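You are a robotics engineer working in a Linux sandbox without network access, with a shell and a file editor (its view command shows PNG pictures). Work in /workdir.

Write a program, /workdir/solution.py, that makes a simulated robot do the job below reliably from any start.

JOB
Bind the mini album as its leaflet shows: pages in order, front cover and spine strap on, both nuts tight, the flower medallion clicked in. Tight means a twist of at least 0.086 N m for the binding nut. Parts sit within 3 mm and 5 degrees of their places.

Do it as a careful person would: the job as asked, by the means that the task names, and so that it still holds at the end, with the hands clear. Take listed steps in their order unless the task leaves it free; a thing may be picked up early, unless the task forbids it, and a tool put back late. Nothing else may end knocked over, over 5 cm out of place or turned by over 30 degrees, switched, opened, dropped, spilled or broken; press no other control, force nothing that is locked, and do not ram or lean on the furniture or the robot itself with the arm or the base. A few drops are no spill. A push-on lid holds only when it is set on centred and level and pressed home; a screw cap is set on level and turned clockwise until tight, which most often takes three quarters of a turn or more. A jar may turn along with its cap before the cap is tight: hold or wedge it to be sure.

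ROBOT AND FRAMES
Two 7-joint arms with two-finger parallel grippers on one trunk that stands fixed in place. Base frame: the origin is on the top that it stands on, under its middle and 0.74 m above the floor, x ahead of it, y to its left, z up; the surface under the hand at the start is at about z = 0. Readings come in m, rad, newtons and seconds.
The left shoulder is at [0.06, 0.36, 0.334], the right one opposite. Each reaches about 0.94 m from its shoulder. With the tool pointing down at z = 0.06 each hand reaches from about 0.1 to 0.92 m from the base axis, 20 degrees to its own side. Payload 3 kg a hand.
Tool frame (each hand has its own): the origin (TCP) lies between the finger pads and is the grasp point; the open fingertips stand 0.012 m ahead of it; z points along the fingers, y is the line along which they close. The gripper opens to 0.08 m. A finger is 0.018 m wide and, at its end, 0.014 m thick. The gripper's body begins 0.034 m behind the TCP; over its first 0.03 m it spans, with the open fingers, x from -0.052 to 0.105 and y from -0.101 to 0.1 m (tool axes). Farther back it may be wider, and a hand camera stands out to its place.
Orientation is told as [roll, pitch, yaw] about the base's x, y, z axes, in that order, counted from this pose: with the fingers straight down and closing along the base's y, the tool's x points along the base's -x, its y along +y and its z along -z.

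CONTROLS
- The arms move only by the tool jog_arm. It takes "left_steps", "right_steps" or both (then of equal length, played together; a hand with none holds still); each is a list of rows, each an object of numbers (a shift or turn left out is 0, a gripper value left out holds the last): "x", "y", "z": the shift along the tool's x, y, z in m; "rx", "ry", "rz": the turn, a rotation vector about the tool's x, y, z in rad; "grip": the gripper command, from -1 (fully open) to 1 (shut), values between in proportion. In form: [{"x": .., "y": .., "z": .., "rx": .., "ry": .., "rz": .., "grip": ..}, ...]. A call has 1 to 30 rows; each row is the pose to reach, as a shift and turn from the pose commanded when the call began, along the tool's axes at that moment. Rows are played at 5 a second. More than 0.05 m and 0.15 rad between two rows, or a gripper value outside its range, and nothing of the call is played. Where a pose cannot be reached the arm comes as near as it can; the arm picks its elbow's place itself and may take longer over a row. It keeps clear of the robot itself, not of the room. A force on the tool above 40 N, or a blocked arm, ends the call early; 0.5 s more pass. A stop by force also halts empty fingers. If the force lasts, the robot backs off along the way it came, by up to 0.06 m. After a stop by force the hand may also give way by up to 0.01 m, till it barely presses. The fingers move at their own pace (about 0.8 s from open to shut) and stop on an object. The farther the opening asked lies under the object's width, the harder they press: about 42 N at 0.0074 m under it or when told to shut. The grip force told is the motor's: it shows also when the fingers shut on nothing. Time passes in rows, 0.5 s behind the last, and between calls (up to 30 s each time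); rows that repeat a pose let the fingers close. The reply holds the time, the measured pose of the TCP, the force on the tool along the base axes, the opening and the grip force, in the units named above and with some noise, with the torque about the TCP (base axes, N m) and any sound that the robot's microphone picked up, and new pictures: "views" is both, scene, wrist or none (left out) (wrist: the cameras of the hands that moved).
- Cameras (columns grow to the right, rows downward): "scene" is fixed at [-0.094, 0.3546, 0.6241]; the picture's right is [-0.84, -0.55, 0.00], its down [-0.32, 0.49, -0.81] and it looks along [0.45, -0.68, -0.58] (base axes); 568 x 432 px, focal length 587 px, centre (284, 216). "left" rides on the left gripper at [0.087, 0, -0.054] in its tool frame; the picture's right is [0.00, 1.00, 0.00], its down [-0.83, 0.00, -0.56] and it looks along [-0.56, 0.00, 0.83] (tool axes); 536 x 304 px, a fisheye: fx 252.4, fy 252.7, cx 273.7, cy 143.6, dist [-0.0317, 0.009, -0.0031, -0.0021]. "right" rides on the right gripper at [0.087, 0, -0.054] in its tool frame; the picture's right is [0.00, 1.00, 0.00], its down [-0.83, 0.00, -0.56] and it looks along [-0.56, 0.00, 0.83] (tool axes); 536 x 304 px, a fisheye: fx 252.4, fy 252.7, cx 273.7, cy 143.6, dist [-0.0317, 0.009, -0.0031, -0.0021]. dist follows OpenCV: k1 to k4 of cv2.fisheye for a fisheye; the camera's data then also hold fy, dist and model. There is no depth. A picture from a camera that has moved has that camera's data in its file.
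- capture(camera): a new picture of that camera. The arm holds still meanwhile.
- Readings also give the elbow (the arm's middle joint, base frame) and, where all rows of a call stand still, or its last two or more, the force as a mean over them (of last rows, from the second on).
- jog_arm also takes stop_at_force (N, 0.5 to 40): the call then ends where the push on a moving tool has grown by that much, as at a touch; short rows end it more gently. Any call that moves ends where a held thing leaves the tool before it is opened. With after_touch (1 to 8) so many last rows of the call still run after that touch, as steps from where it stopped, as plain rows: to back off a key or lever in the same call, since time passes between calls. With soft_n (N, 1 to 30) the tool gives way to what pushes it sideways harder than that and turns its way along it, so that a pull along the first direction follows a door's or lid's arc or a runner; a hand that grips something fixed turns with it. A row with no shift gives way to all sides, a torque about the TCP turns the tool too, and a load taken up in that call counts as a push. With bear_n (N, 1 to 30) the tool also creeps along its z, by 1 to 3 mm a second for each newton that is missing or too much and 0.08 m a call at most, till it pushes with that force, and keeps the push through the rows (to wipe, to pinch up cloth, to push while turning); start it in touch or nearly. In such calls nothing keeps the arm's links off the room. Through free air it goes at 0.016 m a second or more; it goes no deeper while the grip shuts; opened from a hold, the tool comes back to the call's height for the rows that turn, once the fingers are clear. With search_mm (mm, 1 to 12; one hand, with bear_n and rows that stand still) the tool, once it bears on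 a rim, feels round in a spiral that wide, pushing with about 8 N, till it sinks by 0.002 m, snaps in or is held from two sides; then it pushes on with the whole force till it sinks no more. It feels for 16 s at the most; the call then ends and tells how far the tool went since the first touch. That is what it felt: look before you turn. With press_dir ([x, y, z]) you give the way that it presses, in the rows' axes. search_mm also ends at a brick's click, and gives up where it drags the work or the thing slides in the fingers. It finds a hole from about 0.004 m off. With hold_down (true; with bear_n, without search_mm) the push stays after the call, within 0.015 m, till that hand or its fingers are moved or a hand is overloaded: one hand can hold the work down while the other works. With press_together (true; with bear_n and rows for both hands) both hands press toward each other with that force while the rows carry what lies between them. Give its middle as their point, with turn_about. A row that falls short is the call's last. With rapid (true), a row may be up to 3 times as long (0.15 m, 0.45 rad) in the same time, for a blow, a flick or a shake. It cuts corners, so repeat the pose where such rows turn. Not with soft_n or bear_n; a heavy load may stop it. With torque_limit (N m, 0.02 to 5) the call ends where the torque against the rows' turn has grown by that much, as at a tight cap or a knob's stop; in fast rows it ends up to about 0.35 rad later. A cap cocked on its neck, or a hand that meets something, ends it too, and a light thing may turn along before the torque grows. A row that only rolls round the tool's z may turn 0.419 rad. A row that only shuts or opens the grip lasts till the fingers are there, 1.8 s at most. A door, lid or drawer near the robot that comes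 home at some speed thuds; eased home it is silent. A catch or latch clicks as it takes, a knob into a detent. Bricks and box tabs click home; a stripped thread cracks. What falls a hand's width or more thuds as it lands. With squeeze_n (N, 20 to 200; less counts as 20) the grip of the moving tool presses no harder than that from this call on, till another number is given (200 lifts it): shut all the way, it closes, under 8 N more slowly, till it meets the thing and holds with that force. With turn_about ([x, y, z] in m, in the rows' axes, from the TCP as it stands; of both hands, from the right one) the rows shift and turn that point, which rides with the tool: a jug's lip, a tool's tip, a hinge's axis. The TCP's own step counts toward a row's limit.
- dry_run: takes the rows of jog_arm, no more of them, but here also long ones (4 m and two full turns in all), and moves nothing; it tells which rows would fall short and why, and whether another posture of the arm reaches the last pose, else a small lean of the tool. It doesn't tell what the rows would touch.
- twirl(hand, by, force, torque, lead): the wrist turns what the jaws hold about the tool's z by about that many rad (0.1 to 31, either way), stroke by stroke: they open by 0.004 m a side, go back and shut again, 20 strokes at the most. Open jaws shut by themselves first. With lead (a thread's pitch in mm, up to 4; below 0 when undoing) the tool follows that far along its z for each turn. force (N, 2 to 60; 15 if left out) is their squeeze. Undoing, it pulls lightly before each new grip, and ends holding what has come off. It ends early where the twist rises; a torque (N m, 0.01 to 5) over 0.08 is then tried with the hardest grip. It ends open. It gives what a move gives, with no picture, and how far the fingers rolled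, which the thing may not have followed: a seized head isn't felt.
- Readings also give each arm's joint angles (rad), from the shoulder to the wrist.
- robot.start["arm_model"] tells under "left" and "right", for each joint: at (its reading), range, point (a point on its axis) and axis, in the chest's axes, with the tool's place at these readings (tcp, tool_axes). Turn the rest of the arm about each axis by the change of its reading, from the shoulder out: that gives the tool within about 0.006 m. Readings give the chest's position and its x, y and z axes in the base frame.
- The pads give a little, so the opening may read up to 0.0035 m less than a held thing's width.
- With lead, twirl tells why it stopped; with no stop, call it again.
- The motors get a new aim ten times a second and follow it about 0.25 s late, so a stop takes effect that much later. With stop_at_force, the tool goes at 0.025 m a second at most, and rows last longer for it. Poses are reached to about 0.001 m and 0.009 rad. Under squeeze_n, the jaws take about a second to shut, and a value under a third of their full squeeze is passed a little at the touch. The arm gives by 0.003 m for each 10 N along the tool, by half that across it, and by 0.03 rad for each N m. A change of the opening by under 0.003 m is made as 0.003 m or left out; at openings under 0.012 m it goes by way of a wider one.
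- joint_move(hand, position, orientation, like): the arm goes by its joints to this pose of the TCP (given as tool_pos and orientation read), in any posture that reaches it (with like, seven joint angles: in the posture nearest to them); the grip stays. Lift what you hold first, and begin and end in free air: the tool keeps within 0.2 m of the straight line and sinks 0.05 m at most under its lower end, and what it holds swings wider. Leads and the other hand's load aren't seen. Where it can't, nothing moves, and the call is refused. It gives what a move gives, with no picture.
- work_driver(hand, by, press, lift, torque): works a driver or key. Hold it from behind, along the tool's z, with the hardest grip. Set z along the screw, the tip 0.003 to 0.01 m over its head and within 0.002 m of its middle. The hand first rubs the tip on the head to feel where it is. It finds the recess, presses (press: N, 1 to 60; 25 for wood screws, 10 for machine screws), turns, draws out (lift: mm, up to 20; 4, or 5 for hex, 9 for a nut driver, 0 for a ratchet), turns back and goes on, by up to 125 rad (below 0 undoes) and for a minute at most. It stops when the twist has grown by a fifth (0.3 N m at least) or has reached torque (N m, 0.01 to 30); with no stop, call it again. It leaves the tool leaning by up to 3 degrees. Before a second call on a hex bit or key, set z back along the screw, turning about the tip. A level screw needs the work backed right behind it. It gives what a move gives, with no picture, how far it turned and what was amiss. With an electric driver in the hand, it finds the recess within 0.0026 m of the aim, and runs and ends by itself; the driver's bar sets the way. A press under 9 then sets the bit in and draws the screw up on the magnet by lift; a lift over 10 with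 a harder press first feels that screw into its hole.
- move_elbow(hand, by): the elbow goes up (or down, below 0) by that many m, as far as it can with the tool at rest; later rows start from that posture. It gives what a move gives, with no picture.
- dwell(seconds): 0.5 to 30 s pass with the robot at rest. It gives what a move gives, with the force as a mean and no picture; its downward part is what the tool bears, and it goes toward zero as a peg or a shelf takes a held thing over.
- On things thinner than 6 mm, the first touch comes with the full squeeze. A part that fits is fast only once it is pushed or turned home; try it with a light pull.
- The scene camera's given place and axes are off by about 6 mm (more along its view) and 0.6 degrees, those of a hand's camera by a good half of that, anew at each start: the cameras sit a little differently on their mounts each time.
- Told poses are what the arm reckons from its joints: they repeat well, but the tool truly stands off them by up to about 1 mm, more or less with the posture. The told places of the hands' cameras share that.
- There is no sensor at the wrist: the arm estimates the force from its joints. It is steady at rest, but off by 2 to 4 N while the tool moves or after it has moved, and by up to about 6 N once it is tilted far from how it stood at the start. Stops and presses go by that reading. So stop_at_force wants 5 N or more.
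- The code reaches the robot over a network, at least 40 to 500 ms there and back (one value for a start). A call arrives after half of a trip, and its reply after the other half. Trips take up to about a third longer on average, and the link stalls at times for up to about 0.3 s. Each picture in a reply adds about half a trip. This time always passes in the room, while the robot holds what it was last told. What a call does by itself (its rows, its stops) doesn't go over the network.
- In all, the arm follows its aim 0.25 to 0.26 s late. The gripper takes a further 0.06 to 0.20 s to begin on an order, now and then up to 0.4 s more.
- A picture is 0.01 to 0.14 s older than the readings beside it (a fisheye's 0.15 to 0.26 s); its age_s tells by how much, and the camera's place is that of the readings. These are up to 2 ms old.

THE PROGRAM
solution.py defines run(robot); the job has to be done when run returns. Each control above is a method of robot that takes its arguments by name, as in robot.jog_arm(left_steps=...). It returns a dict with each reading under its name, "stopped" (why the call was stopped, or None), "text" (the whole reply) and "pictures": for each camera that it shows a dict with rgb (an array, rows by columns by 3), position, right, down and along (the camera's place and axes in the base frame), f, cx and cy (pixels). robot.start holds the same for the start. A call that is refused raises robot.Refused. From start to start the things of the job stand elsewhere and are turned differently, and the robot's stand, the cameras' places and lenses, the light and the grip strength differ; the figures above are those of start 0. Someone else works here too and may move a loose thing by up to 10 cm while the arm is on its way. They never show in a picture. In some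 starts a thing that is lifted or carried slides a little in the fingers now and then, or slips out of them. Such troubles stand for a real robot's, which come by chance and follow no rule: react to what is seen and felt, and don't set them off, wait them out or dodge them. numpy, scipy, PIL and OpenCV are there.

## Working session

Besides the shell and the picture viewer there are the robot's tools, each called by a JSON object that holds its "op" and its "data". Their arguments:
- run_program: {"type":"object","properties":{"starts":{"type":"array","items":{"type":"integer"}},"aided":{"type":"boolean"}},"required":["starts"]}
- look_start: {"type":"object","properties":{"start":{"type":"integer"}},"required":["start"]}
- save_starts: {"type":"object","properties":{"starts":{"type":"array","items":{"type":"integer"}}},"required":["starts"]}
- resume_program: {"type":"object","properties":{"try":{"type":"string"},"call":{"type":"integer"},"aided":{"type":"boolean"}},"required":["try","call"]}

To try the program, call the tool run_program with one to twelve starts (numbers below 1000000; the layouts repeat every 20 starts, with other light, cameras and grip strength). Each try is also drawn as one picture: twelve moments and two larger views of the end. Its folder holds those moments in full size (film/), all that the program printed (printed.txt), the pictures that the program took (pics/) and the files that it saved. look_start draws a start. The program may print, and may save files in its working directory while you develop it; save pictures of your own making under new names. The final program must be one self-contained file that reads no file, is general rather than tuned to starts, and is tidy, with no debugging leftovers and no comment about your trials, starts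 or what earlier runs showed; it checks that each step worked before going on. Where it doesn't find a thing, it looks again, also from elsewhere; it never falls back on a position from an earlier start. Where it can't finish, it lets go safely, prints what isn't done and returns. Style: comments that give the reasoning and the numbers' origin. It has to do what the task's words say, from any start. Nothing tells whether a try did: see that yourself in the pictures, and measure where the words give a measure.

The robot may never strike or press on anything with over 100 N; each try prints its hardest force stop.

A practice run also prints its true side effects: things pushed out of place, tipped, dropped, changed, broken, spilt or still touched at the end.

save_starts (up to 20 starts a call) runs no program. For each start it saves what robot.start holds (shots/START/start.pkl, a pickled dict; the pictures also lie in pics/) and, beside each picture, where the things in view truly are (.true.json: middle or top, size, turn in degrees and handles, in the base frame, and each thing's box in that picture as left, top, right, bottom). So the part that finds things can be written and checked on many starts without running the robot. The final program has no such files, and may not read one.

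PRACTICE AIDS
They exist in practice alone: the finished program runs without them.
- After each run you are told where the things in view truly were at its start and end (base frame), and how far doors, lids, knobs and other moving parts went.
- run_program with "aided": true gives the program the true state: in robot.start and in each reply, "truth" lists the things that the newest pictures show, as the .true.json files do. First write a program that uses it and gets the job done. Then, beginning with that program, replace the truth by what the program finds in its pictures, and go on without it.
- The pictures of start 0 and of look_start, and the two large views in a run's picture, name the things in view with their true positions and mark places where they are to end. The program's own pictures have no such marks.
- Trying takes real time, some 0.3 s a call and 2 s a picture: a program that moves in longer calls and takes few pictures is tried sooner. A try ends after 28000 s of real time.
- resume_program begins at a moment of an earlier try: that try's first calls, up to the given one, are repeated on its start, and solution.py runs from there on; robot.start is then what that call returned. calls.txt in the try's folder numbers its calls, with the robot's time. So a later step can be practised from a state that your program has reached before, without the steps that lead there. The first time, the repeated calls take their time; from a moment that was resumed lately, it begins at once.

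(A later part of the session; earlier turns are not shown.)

```bash
cd /workdir && cat s/f_find.py s/h_run.py s/y_debug.py s/y_drop.txt
```

```text
# ------------------------------------------------------------------------------ finding things

LOOSE = [0.005, 0.005, 0.004, 0.1, 0.02, 0.02]  # how far off a card's first sighting may be
FLAT = [0.005, 0.005, 0.0003, 0.1, 0.002, 0.002]  # the same for one that is known to lie flat
FLOORS = (0, 0.008, 0.016, 0.024)  # what a part may lie on: the top, a board, the rails, the posts
# Hand poses (x, y, z, yaw, pitch) from which the left camera covers the top before the robot.
LEFT_VIEWS = [(0.30, 0.06, 0.2, 0, 0.5), (0.35, 0, 0.18, 0, 0.15), (0.35, -0.25, 0.18, 0, 0.15),
              (0.29, -0.27, 0.2, 0, 0.5), (0.28, -0.1, 0.2, 0, 0.5), (0.29, -0.15, 0.19, -1.5, 0.2),
              (0.22, -0.12, 0.19, -2.7, 0.2)]
# The right camera's are counted from the y of the rightmost card, as a wall may stand beyond it.
RIGHT_VIEWS = [(0.33, 0.06, 0.2, 0, 0.5), (0.35, 0.16, 0.18, 0, 0.15), (0.33, 0.28, 0.19, 0, 0.35),
               (0.3, 0.3, 0.19, 1.4, 0.2)]


def hover(pose):
    return at_height(pose, max(CARRY_Z, pose[2] + 0.04))


class Lookout:
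    """Both hands, and what their cameras have found."""

    def __init__(self, robot):
        self.robot = robot
        self.leads = {}  # for each loose part: where it may lie, likeliest first
        self.hands = self.left, self.right = [Hand(robot, side, self.leads) for side in ("left", "right")]
        self.album = None  # the album's frame, on the table
        self.top = BACK  # the card that lies uppermost on it
        self.bound = 0  # how many nuts are tight; they go on in the order of POSTS
        self.boards = []  # points on the kit's boards
        self.views = []
        self.viewpoints = {self.left: LEFT_VIEWS}

    def reach(self, hand, pose, opening=None):
        """Bring a hand to a pose, with the other one parked; returns whether there is a way."""
        other = self.right if hand is self.left else self.left
        return hand.can(pose) and other.park() and hand.travel(pose, opening)

    def go(self, hand, pose, opening=None):
        if not self.reach(hand, pose, opening):
            raise Trouble(f"the {hand.side} hand has no way to {np.round(pose[:4], 2).tolist()}")

    def look_round(self, hand, poses):
        for pose in poses:
            if self.reach(hand, np.r_[pose, 0], 0.08):
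                yield hand.look()

    @staticmethod
    def scan(views, part, z):
        """Sightings of a part in wide views: (merit, view, pose), best first."""
        return sorted(((merit, view, pose) for view in views
                       for merit, pose in locate(view, part, (0.3, view.place[1]), (0.24, 0.3), z)),
                      key=lambda sighting: -sighting[0])

    def first_look(self, hand):
        """Look round with one hand, and calibrate its camera on the cards that it sees."""
        views, sightings = list(self.look_round(hand, self.viewpoints[hand])), {}
        for part in [BACK] + CARDS:
            seen = [(view, pose) for merit, view, pose in self.scan(views, part, part.rest) if merit > 1.8]
            seen = [(view, pose) for view, pose in seen
                    if apart(pose, seen[0][1]) < 0.011 and abs(turn_between(pose, seen[0][1])) < 0.1]
            if seen:
                sightings[part] = seen
        if not sightings:
            raise Trouble(f"the {hand.side} camera sees no card")
        hand.calibrate(sightings)
        for view in views:
            view.remount(hand.mount)
        self.views += views
        for part, ((view, pose), *_) in sightings.items():
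            self.leads.setdefault(part, [part.shape.fit([view], pose, LOOSE)[0]])

    def survey(self):
        for hand in self.hands:
            hand.park()
        self.first_look(self.left)
        row = sorted((self.leads[part][0] for part in CARDS if part in self.leads), key=lambda pose: pose[1, 3])
        if not row:
            raise Trouble("the pages are not to be found")
        for hand in self.hands:
            hand.row = row[-1]
        self.viewpoints[self.right] = np.add(RIGHT_VIEWS, [0, row[0][1, 3], 0, 0, 0])
        self.first_look(self.right)
        back = next(chain(self.leads.pop(BACK, []), self.search(self.left.row[:2, 3], BACK)), None)
        if back is None:
            raise Trouble("the back cover is not to be found")
        self.album = level(back, 0)
        for part in (STRAP, MEDALLION, NUT):
            self.leads[part] = self.distinct(part, self.scan(self.views, part, part.rest))[:4]
        self.boards = [pose[:3, 3] for part, leads in self.leads.items() for pose in leads[:1 + (part is NUT)]]

    def views_round(self, place):
        """New pictures from all viewpoints, those nearest to the place first."""
        for hand in self.hands:
            yield from self.look_round(hand, sorted(self.viewpoints[hand], key=lambda pose: gap(pose, place)))

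    def search(self, near, *parts):
        """Look for a part again, on anything that it may lie on; yields what may be it."""
        for view in self.views_round(near):
            for part in parts:
                seen = [sighting for floor in FLOORS[:3] for sighting in self.scan([view], part, floor + part.thickness)]
                yield from self.distinct(part, sorted(seen, key=lambda sighting: -sighting[0]))[:2]

    def distinct(self, part, sightings):
        """The poses of those sightings that may be the loose part, one for each place."""
        poses = []
        for _, view, pose in sightings:
            if self.is_loose(view, part, pose) and all(apart(pose, other) > 0.012 for other in poses):
                poses.append(pose)
        return poses

    def is_loose(self, view, part, pose):
        """Whether a sighting is neither in the kit next door nor brass that is on the album already."""
        if (np.linalg.inv(self.left.row) @ pose)[1, 3] > NEXT_KIT and part.length != STRAP.length:
            return False
        ray = pose[:3, 3] - view.place  # its height is not sure, so go by where this passes the nuts
        place = apply(np.linalg.inv(self.album), view.place + ray * (POST_TIP - view.place[2]) / ray[2])
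        if part in (FALLEN[NUT], FALLEN[MEDALLION]):
            return np.any(np.abs(place - POSTS.mean(0))[:2] > (0.05, 0.009))
        return part is not NUT or all(gap(place, post) > 0.014 for post in POSTS[:self.bound])

    def sight(self, view, part, lead):
        """The likeliest sighting of the part around a lead, or None."""
        # On the album the strap shows no dark holes, as the posts fill them.
        allowance = 0.4 * (part is STRAP and apart(lead, self.album) < 0.03)
        found = []
        for z in (lead[2, 3], *np.add(FLOORS, part.thickness)):
            # Of two nuts, the one at the lead counts for more than the clearer one.
            found += [(merit - 4 * apart(pose, lead) + 0.5 * (part is NUT and apart(pose, lead) < 0.012), pose)
                      for merit, pose in locate(view, part, lead[:2, 3], (0.15, 0.15), z, allowance)
                      if self.is_loose(view, part, pose)]
            if any(apart(pose, lead) < 0.005 and abs(pose[2, 3] - z) < 0.003 for _, pose in found):
                break
        if not found:
            return None
        pose = max(found, key=lambda sighting: sighting[0])[1]
        if part.period < 4:  # of the yaws at which it looks the same, keep the lead's
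            turn = turn_between(pose, lead)
            pose = pose @ frame([0, 0, 0, np.round(turn / part.period) * part.period if part.period else turn])
        return pose

    def sightings(self, hand, over, part, lead):
        """Close sightings (view, pose) of a part: from over it, from beside it, from higher up."""
        for shift in ((0, 0, 0), (0, 0.05, 0), (0, -0.05, 0), (0, 0, 0.05)):
            if self.reach(hand, np.r_[apply(frame(over[:4]), shift), over[3:]], part.opening):
                view = hand.look()
                pose = self.sight(view, part, lead)
                if pose is not None:
                    lead = pose
                    yield view, pose

    @staticmethod
    def measure(part, sightings):
        """A small part's pose from two sightings, or None if they do not show that part."""
        turn = 0.1 if part.long else FIXED
        pose, share = part.shape.triangulate(sightings, [0.01, 0.01, 0.01, turn, *part.tilts])
        if len(sightings) < 2 or share < 0.5 or not part.thickness - 0.004 < pose[2, 3] < 0.05:
            return None
        if tilt_of(pose) > 0.13:
            return pose
        # That it lies level is surer than the small tilt which two pictures tell.
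        views = [view for view, _ in sightings]
        return part.shape.fit(views, level(pose, pose[2, 3]), [0.002, 0.002, 0.002, turn, FIXED, FIXED])[0]

    def look_at_album(self, hand, yaw):
        """A close picture of the whole album, from beside it if a long load would hide it.

        A load is kept level if it can be, so that it lands flat should it slip.
        """
        sides = (0.09, -0.09) if hand.load and hand.load.long else (0, 0.05, -0.05)
        pitches = (pose_of(np.linalg.inv(hand.held))[4], 0) if hand.load and not hand.load.long else (0,)
        for pitch, turn, side, ahead in product(pitches, (0, -0.6, 0.6, -1.2, 1.2), sides, (0.02, 0)):
            stand = apply(frame(np.r_[self.album[:3, 3], yaw + turn]), [ahead, side, CARRY_Z])
            if self.reach(hand, np.r_[stand, yaw + turn, pitch, 0]):
                return hand.look()
        raise Trouble("the album cannot be looked at")

    def see_album(self, view):
        """Measure the album by its top card."""
        last = level(self.album, self.top.seat)
        found = locate(view, self.top, last[:2, 3], (0.16, 0.16), self.top.seat)
        # Once the strap hides its holes, the cover looks much the same half a turn on.
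        guesses = [level(pose, self.top.seat) for _, pose in found if abs(turn_between(last, pose)) < np.pi / 2]
        pose, share = self.top.shape.best_fit([view], guesses + [last], FLAT)
        if share < 0.5:
            raise Trouble("the album is not where it was")
        self.album = level(pose, 0)

    def find_album(self, hand, yaw):
        """Look at the album, and again from the right place if it has been moved."""
        for _ in range(3):
            last, view = self.album, self.look_at_album(hand, yaw)
            self.see_album(view)
            if apart(last, self.album) < 0.02:
                return view
        raise Trouble("the album keeps moving")

    def search_album(self):
        """Look for the album where it was, then all round. A fallen part may hide it."""
        for hand in sorted(self.hands, key=lambda hand: hand.pose[2]):  # the one at work first
            with suppress(Trouble):
                self.find_album(hand, 0)
                return
        for view in self.views_round(self.album[:2, 3]):
            with suppress(Trouble):
                self.see_album(view)
                return


def run(robot):
    job = Job(robot)
    steps = [("finding the kit", job.survey, ()),
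             *((card.name, job.stack, (card,)) for card in CARDS),
             (STRAP.name, job.put_in, (STRAP, job.thread)),
             ("first nut", job.put_in, (NUT, job.start_nut, job.screw)),
             ("second nut", job.put_in, (NUT, job.start_nut, job.screw)),
             (MEDALLION.name, job.put_in, (MEDALLION, job.start_medallion, job.click))]
    try:
        while steps:
            _, step, arguments = steps[0]
            step(*arguments)
            steps.pop(0)
        print("The album is bound.")
    except (Trouble, robot.Refused) as trouble:
        print(f"Giving up, as {trouble}. Not done:", ", ".join(name for name, _, _ in steps))
    for step in (job.free_hands, job.left.park, job.right.park):
        with suppress(Trouble, robot.Refused):
            step()

# ---- debugging only
import pickle, json, time, os
LOG=open('log.txt','w')
_print=print
def log(*a): _print(*a,file=LOG,flush=True)
def mm(x): return np.round(np.asarray(x)*1000,1).tolist()
TRUTH={}; COUNT=[0]
def tnote(rep):
    seen={}
    for t in rep.get('truth') or []: seen.setdefault(t['name'],[]).append(t)
    TRUTH.update(seen)
def tshow(*names): return [(n[:12],t['centre'],t['yaw']+90,t['tilt']) for n in names for t in TRUTH.get(n,[])]
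def _look(self):
    self.reading=self.robot.dwell(seconds=0.5); self.check_load()
    rep=self.robot.capture(camera=self.side); tnote(rep); COUNT[0]+=1
    pickle.dump(dict(pic=rep['pictures'][self.side],truth=rep.get('truth'),cmd=self.pose,side=self.side,meas=self.measured(),mount=self.mount,held=self.held,load=self.load and self.load.name),open('v%03d.pkl'%COUNT[0],'wb'))
    log('  v%03d'%COUNT[0],'t%.0f'%self.reading['time'],self.side,mm(self.measured()),'q3 %.2f'%self.read('joint angles')[2],'open',self.read('opening'),'F',self.read('contact_force'),'Mz',self.read('moment')[2],'g',self.read('finger_force'))
    return View(rep['pictures'][self.side],self.measured(),self.mount)
Hand.look=_look
def spy(cls,name,show):
    f=getattr(cls,name)
    def g(self,*a,**k):
        r=f(self,*a,**k); log(name,*show(self,r,*a)); return r
    setattr(cls,name,g)
spy(Hand,'calibrate',lambda s,r,a:(mm(s.mount),{p.name[:3]:len(v) for p,v in a.items()}))
spy(Hand,'see_load',lambda s,r,*a:(s.load.name,'held',mm(pose_of(s.held)),'at',mm(pose_of(r)),'share %.2f'%SHARE[0],near(s.load,r)))
spy(Lookout,'see_album',lambda s,r,*a:(mm(pose_of(s.album)[[0,1,3]]),'share %.2f'%SHARE[0],near(BACK,s.album)))
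SHARE=[0]
_bf=Shape.best_fit
def bf(self,*a):
    r=_bf(self,*a); SHARE[0]=r[1]; return r
Shape.best_fit=bf
def near(part,pose):
    ts=[t for n in TRUTH for t in TRUTH[n] if part.name.split()[-1] in n and (part.name.split()[-1]!='cover' or part.name in n) and 'board' not in n]
    if not ts or pose is None: return ''
    t=min(ts,key=lambda t:gap(t['centre'],pose[:2,3])); return 'T',mm(t['centre']),round(wrap(np.radians(t['yaw']+90))*1000),t['tilt'],mm(t['foot_top_z'])
spy(Job,'close_in',lambda s,r,p,l:(p.name,r is not None and (r[0].side,mm(pose_of(r[1])[3:5]),mm(pose_of(r[2])),near(p,r[2]))))
spy(Job,'slide',lambda s,r,g:(mm(pose_of(g)[[0,1,3]]),))
spy(Shape,'triangulate',lambda s,r,*a:(mm(pose_of(r[0])),r[1]))
spy(Lookout,'sight',lambda s,r,v,p,l:(p.name,r is not None and mm(pose_of(r))))
def print(*a):
    log('PRINT',*a)
    if not a[0].startswith('A step'): _print(*a)
PARTS={p.name:p for p in [BACK,STRAP,NUT,MEDALLION]+CARDS}
def checkpoint(J,name):
    r=J.robot.dwell(seconds=0.5)
    L=lambda x: None if x is None else np.round(x,6).tolist()
    st=dict(time=r['time'],leads={p.name:[L(x) for x in l] for p,l in J.leads.items()},album=L(J.album),top=J.top.name,bound=J.bound,boards=L(J.boards),count=COUNT[0],
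        hands=[dict(mount=L(h.mount),row=L(h.row),pose=L(h.pose),held=L(h.held),origin=L(h.origin),load=h.load and h.load.name,vp=L(J.viewpoints[h])) for h in J.hands],model={k:J.model[k] for k in J.model})
    json.dump(st,open('cp_%s.json'%name,'w')); log('CHECKPOINT',name,r['time'])
def restore(robot,st):
    for k,v in st['model'].items(): robot.start.setdefault(k,v)
    robot.start.update(st['model'])
    J=Job(robot); J.model=st['model']; A=lambda x: None if x is None else np.array(x)
    J.leads.update({PARTS[n]:[A(x) for x in l] for n,l in st['leads'].items()}); J.album=A(st['album']); J.top=PARTS[st['top']]; J.bound=st['bound']; J.boards=A(st['boards']); COUNT[0]=st['count']
    for h,s in zip(J.hands,st['hands']):
        h.mount,h.row,h.pose,h.held,h.load=A(s['mount']),A(s['row']),A(s['pose']),A(s['held']),PARTS.get(s['load']); J.viewpoints[h]=A(s['vp']); h.origin=A(s['origin'])
    return J
_init=Job.__init__
def init(J,robot):
    tnote(robot.start); _init(J,robot); J.model=json.loads(json.dumps({k:robot.start[k] for k in ('arm_model','chest position')},default=lambda x:x.tolist()))
Job.__init__=init
def _sv(s,r):
    for p,l in s.leads.items(): log(p.name,[mm(pose_of(x)[:4]) for x in l])
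    checkpoint(s,'survey'); return ()
spy(Lookout,'survey',_sv)
spy(Job,'put_in',lambda s,r,p,*a:(checkpoint(s,p.name.split()[p in (STRAP,NUT,MEDALLION)]+(str(s.bound) if p is NUT else '')),))
_drive=Arm.drive
HARD=['']
def drive(self,control,goal,**o):
    r=_drive(self,control,goal,**o)
    extra=[l for l in self.reading['text'].split('\n') if not l.startswith(('left','right','chest','time','stop')) and l!=HARD[0]]
    for l in extra:
        if l.startswith('hardest'): HARD[0]=l
    if not r or extra: log('  JOG',r,(self.reading['stopped'] or '')[11:70],mm(goal),mm(self.measured()),self.read('contact_force'),extra)
    if 'by' in o: log('  ELBOW',self.side,'q3',self.read('joint angles')[2])
    if 'like' in o: log('  SWING',self.side,mm(goal),'q3',self.read('joint angles')[2])
    return r
Arm.drive=drive
def scene(robot,*names):
    tnote(robot.capture(camera='scene')); return [(t['centre'],t['yaw']) for n in names for t in TRUTH.get(n,[])]

def nutinfo():
    a=TRUTH['album back cover'][0]; return a['yaw'],[((t['yaw']-a['yaw'])%360,t['centre'][2]) for t in TRUTH.get('binding nut',[]) if gap(t['centre'],a['centre'])<.05]
spy(Job,'see_swing',lambda s,r,v:('%.2f'%r,)+(('T %.2f'%wrap(np.radians(nutinfo()[0]+90)-pose_of(s.album)[3]),nutinfo()[1]) if TRUTH else ()))
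spy(Job,'turn_nut',lambda s,r,t:(t,r))
_clear=Arm.clear
def clear(self,poses):
    r=_clear(self,poses)
    if not r: log('  NOTCLEAR',self.side,mm(poses[0]),mm(poses[-1]))
    return r
Arm.clear=clear
spy(Job,'drag',lambda s,r,p,o:(p.name,mm(pose_of(o)),r is not None and mm(pose_of(r))))
spy(Hand,'shut',lambda s,r,q:(mm(s.measured()),s.read('opening'),s.read('finger_force'),s.read('contact_force')))

# ---- practice only: let the load go at a random row of the carry
import random
DROP=[None]; RND=random.Random()
_jog=Arm.jog
def jog(self,poses,openings=(),**o):
    if self.load and DROP[0] is not None:
        if DROP[0]<len(poses):
            k=max(0,DROP[0]-1); DROP[0]=None; log('DROPPING',self.load.name,mm(poses[k]))
            ps=(list(poses)+[poses[-1]]*3)[:k+3]
            return _jog(self,ps,[None]*k+[self.load.opening],**o)
        DROP[0]-=len(poses)-1
    return _jog(self,poses,openings,**o)
Arm.jog=jog
_lg=Hand.let_go
def lg(self,z):
    part=self.load; _lg(self,z)
    if DROP[0] is None and ARMED[0]:
        ARMED[0]=False; self.look()
        log('LANDED',part.name,[(mm(t['centre']),t['yaw'],t['tilt'],mm(t['foot_top_z'])) for n in TRUTH for t in TRUTH[n] if n.split()[-1]==part.name.split()[-1] and 'back' not in n and (part in (STRAP,MEDALLION) or gap(t['centre'],self.pose)<.08)])
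Hand.let_go=lg
ARMED=[False]
def arm(J,hand,part):
    d=gap(hand.pose,J.album[:2,3]); DROP[0]=RND.randint(1,int(d/.04)+7); ARMED[0]=True
```

```bash
cd /workdir && cat -n s/g_job.py | sed -n 1,330p
```

```text
     1	
     2	
     3	# ----------------------------------------------------------------------------------------- job
     4	
     5	PAGE_GRIP = -0.004  # between the rails (0.018 from a card's middle), a little away from the brush
     6	# How far the fingertips reach under a part's top; for a page it is 5 mm. Round a nut on its
     7	# post they end 2 mm over the strap's ridge. The strap is held by that ridge, clear of its plate.
     8	DEPTH = {FRONT: 0.0046, NUT: 0.0075, MEDALLION: 0.0055, STRAP: -0.0017}
     9	TIP_SPOT = np.array([0, -14, 0]) * MM  # here on the cover the fingers miss the strap at any yaw
    10	PLAY = {NUT: 0.0047, MEDALLION: 0.001}  # how far over its seat a part stands before it is fastened
    11	SHOULDER = 0.0173  # where a post's thin thread ends on its 4 mm shank
    12	# A hole finds its rounded post from 1.4 mm off. After a miss the aim goes round at that distance.
    13	HOPS = np.array([(0, 0), (0, 1), (-1, -0.5), (1, -0.5), (0, -1.4), (1.3, 0.8), (-1.3, 0.8)]) * 1.1 * MM
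    14	ALL_ROUND = np.arange(24) * np.pi / 12
    15	# The fingers straddle the strap within 0.62 rad; beyond that they would meet its ridge.
    16	SECTOR = 0.5
    17	CREEP = 0.25  # how far the album may creep round under a nut's strokes before it is set straight
    18	NUT_TURNS = (-SECTOR - CREEP, SECTOR + CREEP)
    19	NUT_OPEN = 0.024
    20	TURN_Z = 0.034  # the TCP while a nut is turned: fingertips 5 mm over the strap
    21	PITCH = 0.0008  # of the thread; a nut meets the strap after PLAY / PITCH = 5.9 turns
    22	NEARLY_DOWN, PAST_TIGHT = 5.5, 7.7  # turns
    23	
    24	
    25	def tips_under(pitch):
    26	    """How far the fingers reach under the TCP; pitched, with the corner of their 18 mm wide end."""
    27	    return TIPS * np.cos(pitch) + 0.009 * abs(np.sin(pitch))
    28	
    29	
    30	def pinches(x, y, tips, yaws):
    31	    """Poses of a hand whose fingertips end at this point. Leaning helps close to the robot."""
    32	    return [frame([x, y, tips + tips_under(pitch), yaw, pitch])
    33	            for pitch in (0, -0.25, 0.3, -0.35, 0.55) for yaw in yaws]
    34	
    35	
    36	def grasps(part):
    37	    """Poses of the hand in the frame of a part that it holds."""
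    38	    return pinches(PAGE_GRIP * (part in CARDS), 0, -DEPTH.get(part, 0.005), (0, np.pi) if part.period else ALL_ROUND)
    39	
    40	
    41	class Job(Lookout):
    42	    """The steps of the job."""
    43	
    44	    def __init__(self, robot):
    45	        super().__init__(robot)
    46	        self.snags = []  # where the fingertips were stopped on their way down round the part at hand
    47	        self.missed = None  # a part that seems upright, but was not where the fingers closed on it
    48	        self.loose = None  # a part that seems to be in its place, but could not be fastened there
    49	
    50	    # ----- what is in reach
    51	
    52	    def place_of(self, part, album):
    53	        spots = {STRAP: POSTS.mean(0), MEDALLION: SOCKET, NUT: POSTS[self.bound % 2]}
    54	        spot = TIP_SPOT if part in FALLEN.values() else spots.get(part, np.zeros(3))
    55	        return album @ frame([*spot[:2], part.seat])
    56	
    57	    def in_place(self, part, pose):
    58	        """Whether a part sits on the album. One that lies beside the posts is over 8 mm off."""
    59	        over = pose[2, 3] - part.seat
    60	        return (apart(pose, self.place_of(part, self.album)) < 0.007 and tilt_of(pose) < 0.13 and over > -0.0017
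    61	                and (over < PLAY.get(part, 0) + 0.0017 or part is NUT) and part is not self.loose)
    62	
    63	    def seats(self, part, album, held):
    64	        """Poses of a hand that holds the part as `held` and has it in its place on the album."""
    65	        hands = [self.place_of(part, album) @ frame([0, 0, 0, yaw]) @ np.linalg.inv(held)
    66	                 for yaw in (np.arange(0, 6.2, part.period) if part in (*CARDS, STRAP) else ALL_ROUND)]
    67	        if part is MEDALLION:  # the fingers close along the spine, clear of the strap
    68	            hands = [pose for pose in hands if abs(np.sin(turn_between(album, pose))) > 0.9]
    69	        return [pose_of(pose) for pose in hands]
    70	
    71	    def plainest(self, pose, choice):
    72	        """All pairs of a hand and a grasp on a thing at this pose, the least leaning first."""
    73	        def cost(option):
    74	            hand, grasp = option
    75	            yaw, pitch, roll = np.abs(pose_of(pose @ grasp)[3:])
    76	            return 2 * roll + pitch + 1.5 * abs(pose_of(grasp)[4]) + 0.05 * yaw + 0.1 * (hand is self.right)
    77	
    78	        return sorted(product(self.hands, choice), key=cost)
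    79	
    80	    def option(self, part, pose, album, spares=(AMPLE, SCANT)):
    81	        """A hand and grasp that take the part at this pose and bring it to the album, or None."""
    82	        others = [lead[:3, 3] for lead in self.leads.get(part, []) if apart(lead, pose) > part.width]
    83	        others = np.reshape(others + self.snags, (-1, 3))
    84	
    85	        def snagged(choice):  # a finger measures 18 by 14 mm, and a nut 16 mm across
    86	            x, y, _ = np.abs(apply(np.linalg.inv(level(pose @ choice[1], 0)), others)).T
    87	            return np.sum((x < 0.02) & (y < part.opening / 2 + 0.028))
    88	
    89	        for _, choices in groupby(sorted(self.plainest(pose, grasps(part)), key=snagged), snagged):
    90	            for spare, (hand, grasp) in product(spares, choices):
    91	                def fits(goal):
    92	                    return hand.can(goal, hover(goal), spare=spare)
    93	
    94	                if fits(pose_of(pose @ grasp)) and any(map(fits, self.seats(part, album, np.linalg.inv(grasp)))):
    95	                    return hand, grasp
    96	        return None
    97	
    98	    def upright(self, spot, album, turns=(), spares=(AMPLE, SCANT)):
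    99	        """A hand and its pose upright over a spot of the album, from which it can make these turns."""
   100	        choice = [frame([*spot[:2], TURN_Z, yaw]) for yaw in (0, np.pi)]
   101	        for spare, (hand, grasp) in product(spares, self.plainest(album, choice)):
   102	            pose = hand.unwind(pose_of(album @ grasp))
   103	            if hand.can(pose, hover(pose), *(turned(pose, turn) for turn in turns), spare=spare):
   104	                return hand, pose
   105	        raise Trouble("no hand reaches the album where it lies")
   106	
   107	    def workable(self, album):
   108	        """Whether the steps that are left can be done with the album at this pose."""
   109	        try:
   110	            self.upright(SOCKET, album, (), [AMPLE])
   111	            for post in POSTS[self.bound:]:
   112	                self.upright(post, album, NUT_TURNS, [AMPLE])
   113	        except Trouble:
   114	            return False
   115	        return all(self.option(card, lead, album, [AMPLE]) for card in CARDS for lead in self.leads.get(card, [])[:1])
   116	
   117	    def make_room(self):
   118	        """If the album lies too close to the robot, slide it to the nearest good place."""
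   119	        start = pose_of(self.album)[:4]
   120	
   121	        def effort(move):
   122	            # A board reaches up to 0.06 from the part on it; the album measures 0.1 by 0.058.
   123	            boards = np.vstack([apply(np.linalg.inv(frame(start + share * move)), self.boards) for share in (0.5, 1)])
   124	            room = np.linalg.norm(np.maximum(np.abs(boards[:, :2]) - [0.05, 0.029], 0), axis=1)
   125	            return np.hypot(*move[:2]) + 0.08 * abs(move[3]) + 2 * np.maximum(0.06 - room, 0).sum()
   126	
   127	        if self.workable(self.album):
   128	            return
   129	        steps = np.linspace(-0.14, 0.14, 15)
   130	        margins = np.array([(1, 1, 0, 1), (1, -1, 0, -1), (-1, 1, 0, -1), (-1, -1, 0, 1)]) * [0.006, 0.006, 0, 0.06]
   131	        for move in sorted(np.array(list(product(steps, steps, [0], np.linspace(-0.9, 0.9, 5)))), key=effort):
   132	            if all(self.workable(frame(start + move + margin)) for margin in margins):
   133	                self.slide(frame(start + move))
   134	                return
   135	
   136	    def slide(self, goal):
   137	        """Slide the album over the top, by a post that carries no loose nut."""
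   138	        covered = self.top is FRONT
   139	        yaws = ALL_ROUND[np.abs(np.sin(ALL_ROUND)) < 0.3] if covered else ALL_ROUND  # across the strap
   140	        tips = max(self.top.seat, 0.008) + 0.0035  # 1.5 mm over the strap, and over the nut board
   141	        choice = [grasp for k, post in enumerate(POSTS) if not (covered and k == self.bound)
   142	                  for grasp in pinches(*post[:2], tips, yaws)]
   143	
   144	        def move(grasp):
   145	            return wrap(pose_of(goal @ grasp) - pose_of(self.album @ grasp))
   146	
   147	        for spare, (hand, grasp) in product((AMPLE, SCANT), self.plainest(self.album, choice)):
   148	            start = pose_of(self.album @ grasp)
   149	            end = start + move(grasp)
   150	            if hand.can(start, hover(start), end, hover(end), spare=spare):
   151	                break
   152	        else:
   153	            raise Trouble("no hand reaches a post of the album")
   154	        self.go(hand, hover(start), NUT_OPEN)
   155	        self.see_album(hand.look())
   156	        start = hand.approach(pose_of(self.album @ grasp), 0.02, 0.008, 0)
   157	        hand.shut(200)
   158	        hand.move(start + move(grasp), step=0.006, stop_at_force=2 * TOUCH)
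   159	        self.album = level(frame(hand.pose) @ np.linalg.inv(grasp), 0)
   160	        hand.open(NUT_OPEN)
   161	        hand.rise()
   162	        self.see_album(hand.look())
   163	
   164	    # ----- picking up
   165	
   166	    def close_in(self, part, lead):
   167	        """Follow a lead till the part is measured: hand, grasp and pose, or None."""
   168	        for step in range(6):
   169	            option = self.option(part, lead, self.album)
   170	            if option is None:
   171	                lead = self.drag(part, lead) if part in CARDS or part is NUT else None
   172	                if lead is None:
   173	                    return None
   174	                continue
   175	            hand, grasp = option
   176	            sightings = self.sightings(hand, hover(pose_of(lead @ grasp)), part, lead)
   177	            view, pose = next(sightings, (None, None))
   178	            if pose is None:
   179	                return None
   180	            if part in CARDS:  # large enough to show its height and tilt in one picture
   181	                pose = level(pose, pose[2, 3]) if tilt_of(pose) < 0.03 else pose
   182	                if pose[2, 3] < part.seat + 0.002 and on_posts(view, pose):  # it hides the album
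   183	                    self.album = level(pose, 0)
   184	            elif apart(pose, lead) < 0.02:
   185	                both = [(view, pose), *islice(sightings, 1)]
   186	                # On the album's spine the strap's ends show poorly, so either picture will do.
   187	                placed = [pose for _, pose in both if part is STRAP and self.in_place(part, pose)]
   188	                if placed:
   189	                    return hand, grasp, placed[0]
   190	                pose = self.measure(part, both)
   191	                if (part is NUT and pose is not None and not self.in_place(NUT, pose)
   192	                        and collar_up([view for view, _ in both], pose)):
   193	                    return None
   194	            if pose is None:
   195	                return None
   196	            last, lead = lead, pose
   197	            change = Rotation.from_matrix((np.linalg.inv(last) @ pose)[:3, :3]).magnitude()
   198	            if (apart(pose, last) < 0.015 and (change < 0.2 or part is FALLEN[NUT] and step > 1)
   199	                    and hand.can(pose_of(pose @ grasp))):
   200	                return hand, grasp, pose
   201	        return None
   202	
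   203	    def find(self, part):
   204	        """Hand, grasp and pose for the part, wherever it lies now. If it has fallen over, that is
   205	        put right instead."""
   206	        leads, kinds = self.leads.setdefault(part, []), [part, FALLEN[part]] if part in FALLEN else [part]
   207	        near = (leads[0] if leads else self.album)[:2, 3]
   208	        known = (leads.pop(0) for _ in range(len(leads)))
   209	        for lead in chain(known, [self.place_of(part, self.album)], self.search(near, *kinds)):
   210	            for kind in kinds[::-1] if self.missed is part else kinds:
   211	                found = self.close_in(kind, lead)
   212	                if found:
   213	                    self.leads[kind] = leads
   214	                    leads.insert(0, found[2])
   215	                    if kind is part:
   216	                        return found
   217	                    self.pick(kind, *found)
   218	                    self.find_album(found[0], found[0].pose[3])
   219	                    (self.roll_over if part is STRAP else self.tip_over)(found[0], part)
   220	                    raise Trouble(f"the {part.name} had fallen over")
   221	        raise Trouble(f"the {part.name} is not to be found")
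   222	
   223	    def better_place(self, view, part, pose, hand, touch):
   224	        """The move that brings a part within reach and, if it has fallen, to a bare bit of the top."""
   225	        flat = level(pose, part.thickness if part.period else pose[2, 3])
   226	        size = np.array([0.05, part.width / 2]) + 0.005
   227	        room = np.maximum(size, part.opening / 2 + 0.02)  # a finger is 14 mm thick
   228	        grid = np.dstack([*np.meshgrid(*np.linspace(-room, room, 30).T), np.zeros((30, 30))])
   229	
   230	        def cost(shift):
   231	            shades, seen = view.sample(apply(flat, grid + shift))
   232	            grey = seen & (np.abs(np.diff(shades)).max(2) < 0.15)  # card, wood and felt have over 0.2
   233	            bare = np.mean(grey | (np.abs(grid + shift)[..., :2] < size).all(2))
   234	            return 1.5 * np.linalg.norm(shift) - bare * (part is not NUT)
   235	
   236	        steps = np.linspace(-0.06, 0.06, 13)
   237	        for shift in sorted((np.array([x, y, 0]) for x, y in product(steps, steps) if np.hypot(x, y) > 0.015), key=cost):
   238	            move = np.r_[flat[:3, :3] @ shift, 0, 0, 0]
   239	            if hand.can(touch + move) and self.option(part, frame(0.7 * move) @ flat, self.album):  # it may slip
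   240	                return move
   241	        return None
   242	
   243	    def drag(self, part, lead):
   244	        """Drag a part that cannot be taken where it lies; returns where it should be then, or None.
   245	
   246	        The shut fingertips bear on the part itself, or on a nut's board where a nut once stood.
   247	        """
   248	        spot = lead[:3, 3]
   249	        if part is NUT:
   250	            nuts = [pose[:3, 3] for pose in (lead, *self.leads[NUT])]
   251	            spot = next((at_height(point, 0.008) for point in self.boards
   252	                         if gap(point, spot) < 0.08 and all(gap(point, nut) > 0.027 for nut in nuts)), None)
   253	        choice = [] if spot is None else self.plainest(frame(spot), pinches(0, 0, 0, ALL_ROUND))
   254	        for hand, grasp in choice:
   255	            touch = pose_of(frame(spot) @ grasp)
   256	            if hand.can(touch, hover(touch), spare=AMPLE) and self.reach(hand, hover(touch), 0.004):
   257	                break
   258	        else:
   259	            return None
   260	        view = hand.look()
   261	        pose = self.sight(view, part, lead)
   262	        if pose is None or apart(pose, lead) > 0.015:
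   263	            return pose
   264	        move = self.better_place(view, part, pose, hand, touch)
   265	        if move is None:
   266	            return None
   267	        hand.move(at_height(hand.pose, touch[2] + 0.016), stop_at_force=TOUCH)
   268	        hand.move(at_height(hand.pose, touch[2] - 0.008), step=0.002, stop_at_force=TOUCH)
   269	        hand.move(hand.pose + move, step=0.003, bear_n=TOUCH)  # this follows a card down from its prop
   270	        hand.move(at_height(hand.pose, hand.pose[2] + 0.03), step=0.01)
   271	        hand.pose = hand.unwind(hand.measured())
   272	        hand.rise()
   273	        self.snags = []
   274	        return frame(move) @ level(pose, part.thickness if part.period else pose[2, 3])
   275	
   276	    def pick(self, part, hand, grasp, pose):
   277	        goal = pose_of(pose @ grasp)
   278	        self.go(hand, hover(goal))
   279	        with suppress(Trouble):
   280	            hand.move(hand.approach(goal, 0.02, 0.01, 0.005), step=0.0015, stop_at_force=TOUCH)
   281	        # The ground stops the fingers 2.6 mm short round a fallen page; another card, 5.3 mm.
   282	        short = hand.measured()[2] - goal[2]
   283	        if short > 0.004:
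   284	            hand.rise()
   285	            self.snags += list(apply(frame(goal), np.outer([1, -1], [0, part.opening / 2 + 0.007, 0])))
   286	            if len(self.snags) > 2 and part.period and pose[2, 3] < part.rest - 0.003:
   287	                moved = self.drag(part, pose)
   288	                self.leads[part][0] = pose if moved is None else moved
   289	            raise Trouble(f"the fingers have no room round the {part.name}")
   290	        if short > 0.001:  # they must not close while they bear on something
   291	            hand.move(at_height(hand.pose, hand.measured()[2] + 0.0003))
   292	        hand.shut(20)
   293	        if not hand.grips(part):
   294	            hand.open(part.opening)
   295	            self.missed = part
   296	            raise Trouble(f"the fingers missed the {part.name}")
   297	        self.leads[part].pop(0)
   298	        self.snags, self.missed, self.loose = [], None, None
   299	        hand.load, hand.held, hand.origin = part, np.linalg.inv(frame(hand.measured())) @ pose, pose
   300	        if part not in CARDS:  # the pads square up the strap, and a round part has no yaw of its own
   301	            hand.held = hand.held @ frame([0, 0, 0, pose_of(np.linalg.inv(hand.held))[3]])
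   302	            hand.origin = frame(hand.measured()) @ hand.held
   303	        if part in FALLEN.values():
   304	            hand.held[1, 3] = 0
   305	        else:
   306	            hand.see_load(hand.look(), "taken")
   307	        hand.rise()
   308	
   309	    def roll_over(self, hand, part):
   310	        """Let the fallen strap roll on to the front cover. It goes over at 0.63 rad from its back
   311	        and at 0.44 rad from its side."""
   312	        spot = pose_of(self.place_of(hand.load, self.album))
   313	        for turn, roll in product(sorted(ALL_ROUND, key=lambda turn: abs(np.sin(turn))), (0.75, -0.75)):
   314	            over = hand.unwind(turned(at_height(spot, CARRY_Z + MM), turn))
   315	            if hand.can(np.r_[over[:5], roll]) and self.reach(hand, over):
   316	                hand.move(np.r_[over[:5], roll], stop_at_force=2 * TOUCH)
   317	                hand.let_go(hand.load.seat)
   318	                hand.move(over)
   319	                return
   320	        raise Trouble("the hand cannot lean over the album")
   321	
   322	    def tip_over(self, hand, part):
   323	        """Set a fallen nut or medallion on the front cover, and tip it by quarter turns till it is upright.
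   324	
   325	        The cover is level, and high enough for the hand to lean far over the things round it.
   326	        Both parts only go over at about 1.3 rad, and each stroke makes 1.45.
   327	        """
   328	        spot = level(self.place_of(hand.load, self.album), FRONT.seat)
   329	        # The middle of the part lies 2 mm up the fingers, and 3 mm toward the side that goes down.
   330	        fingers = frame([-0.003, 0, TIPS - 0.002])
```

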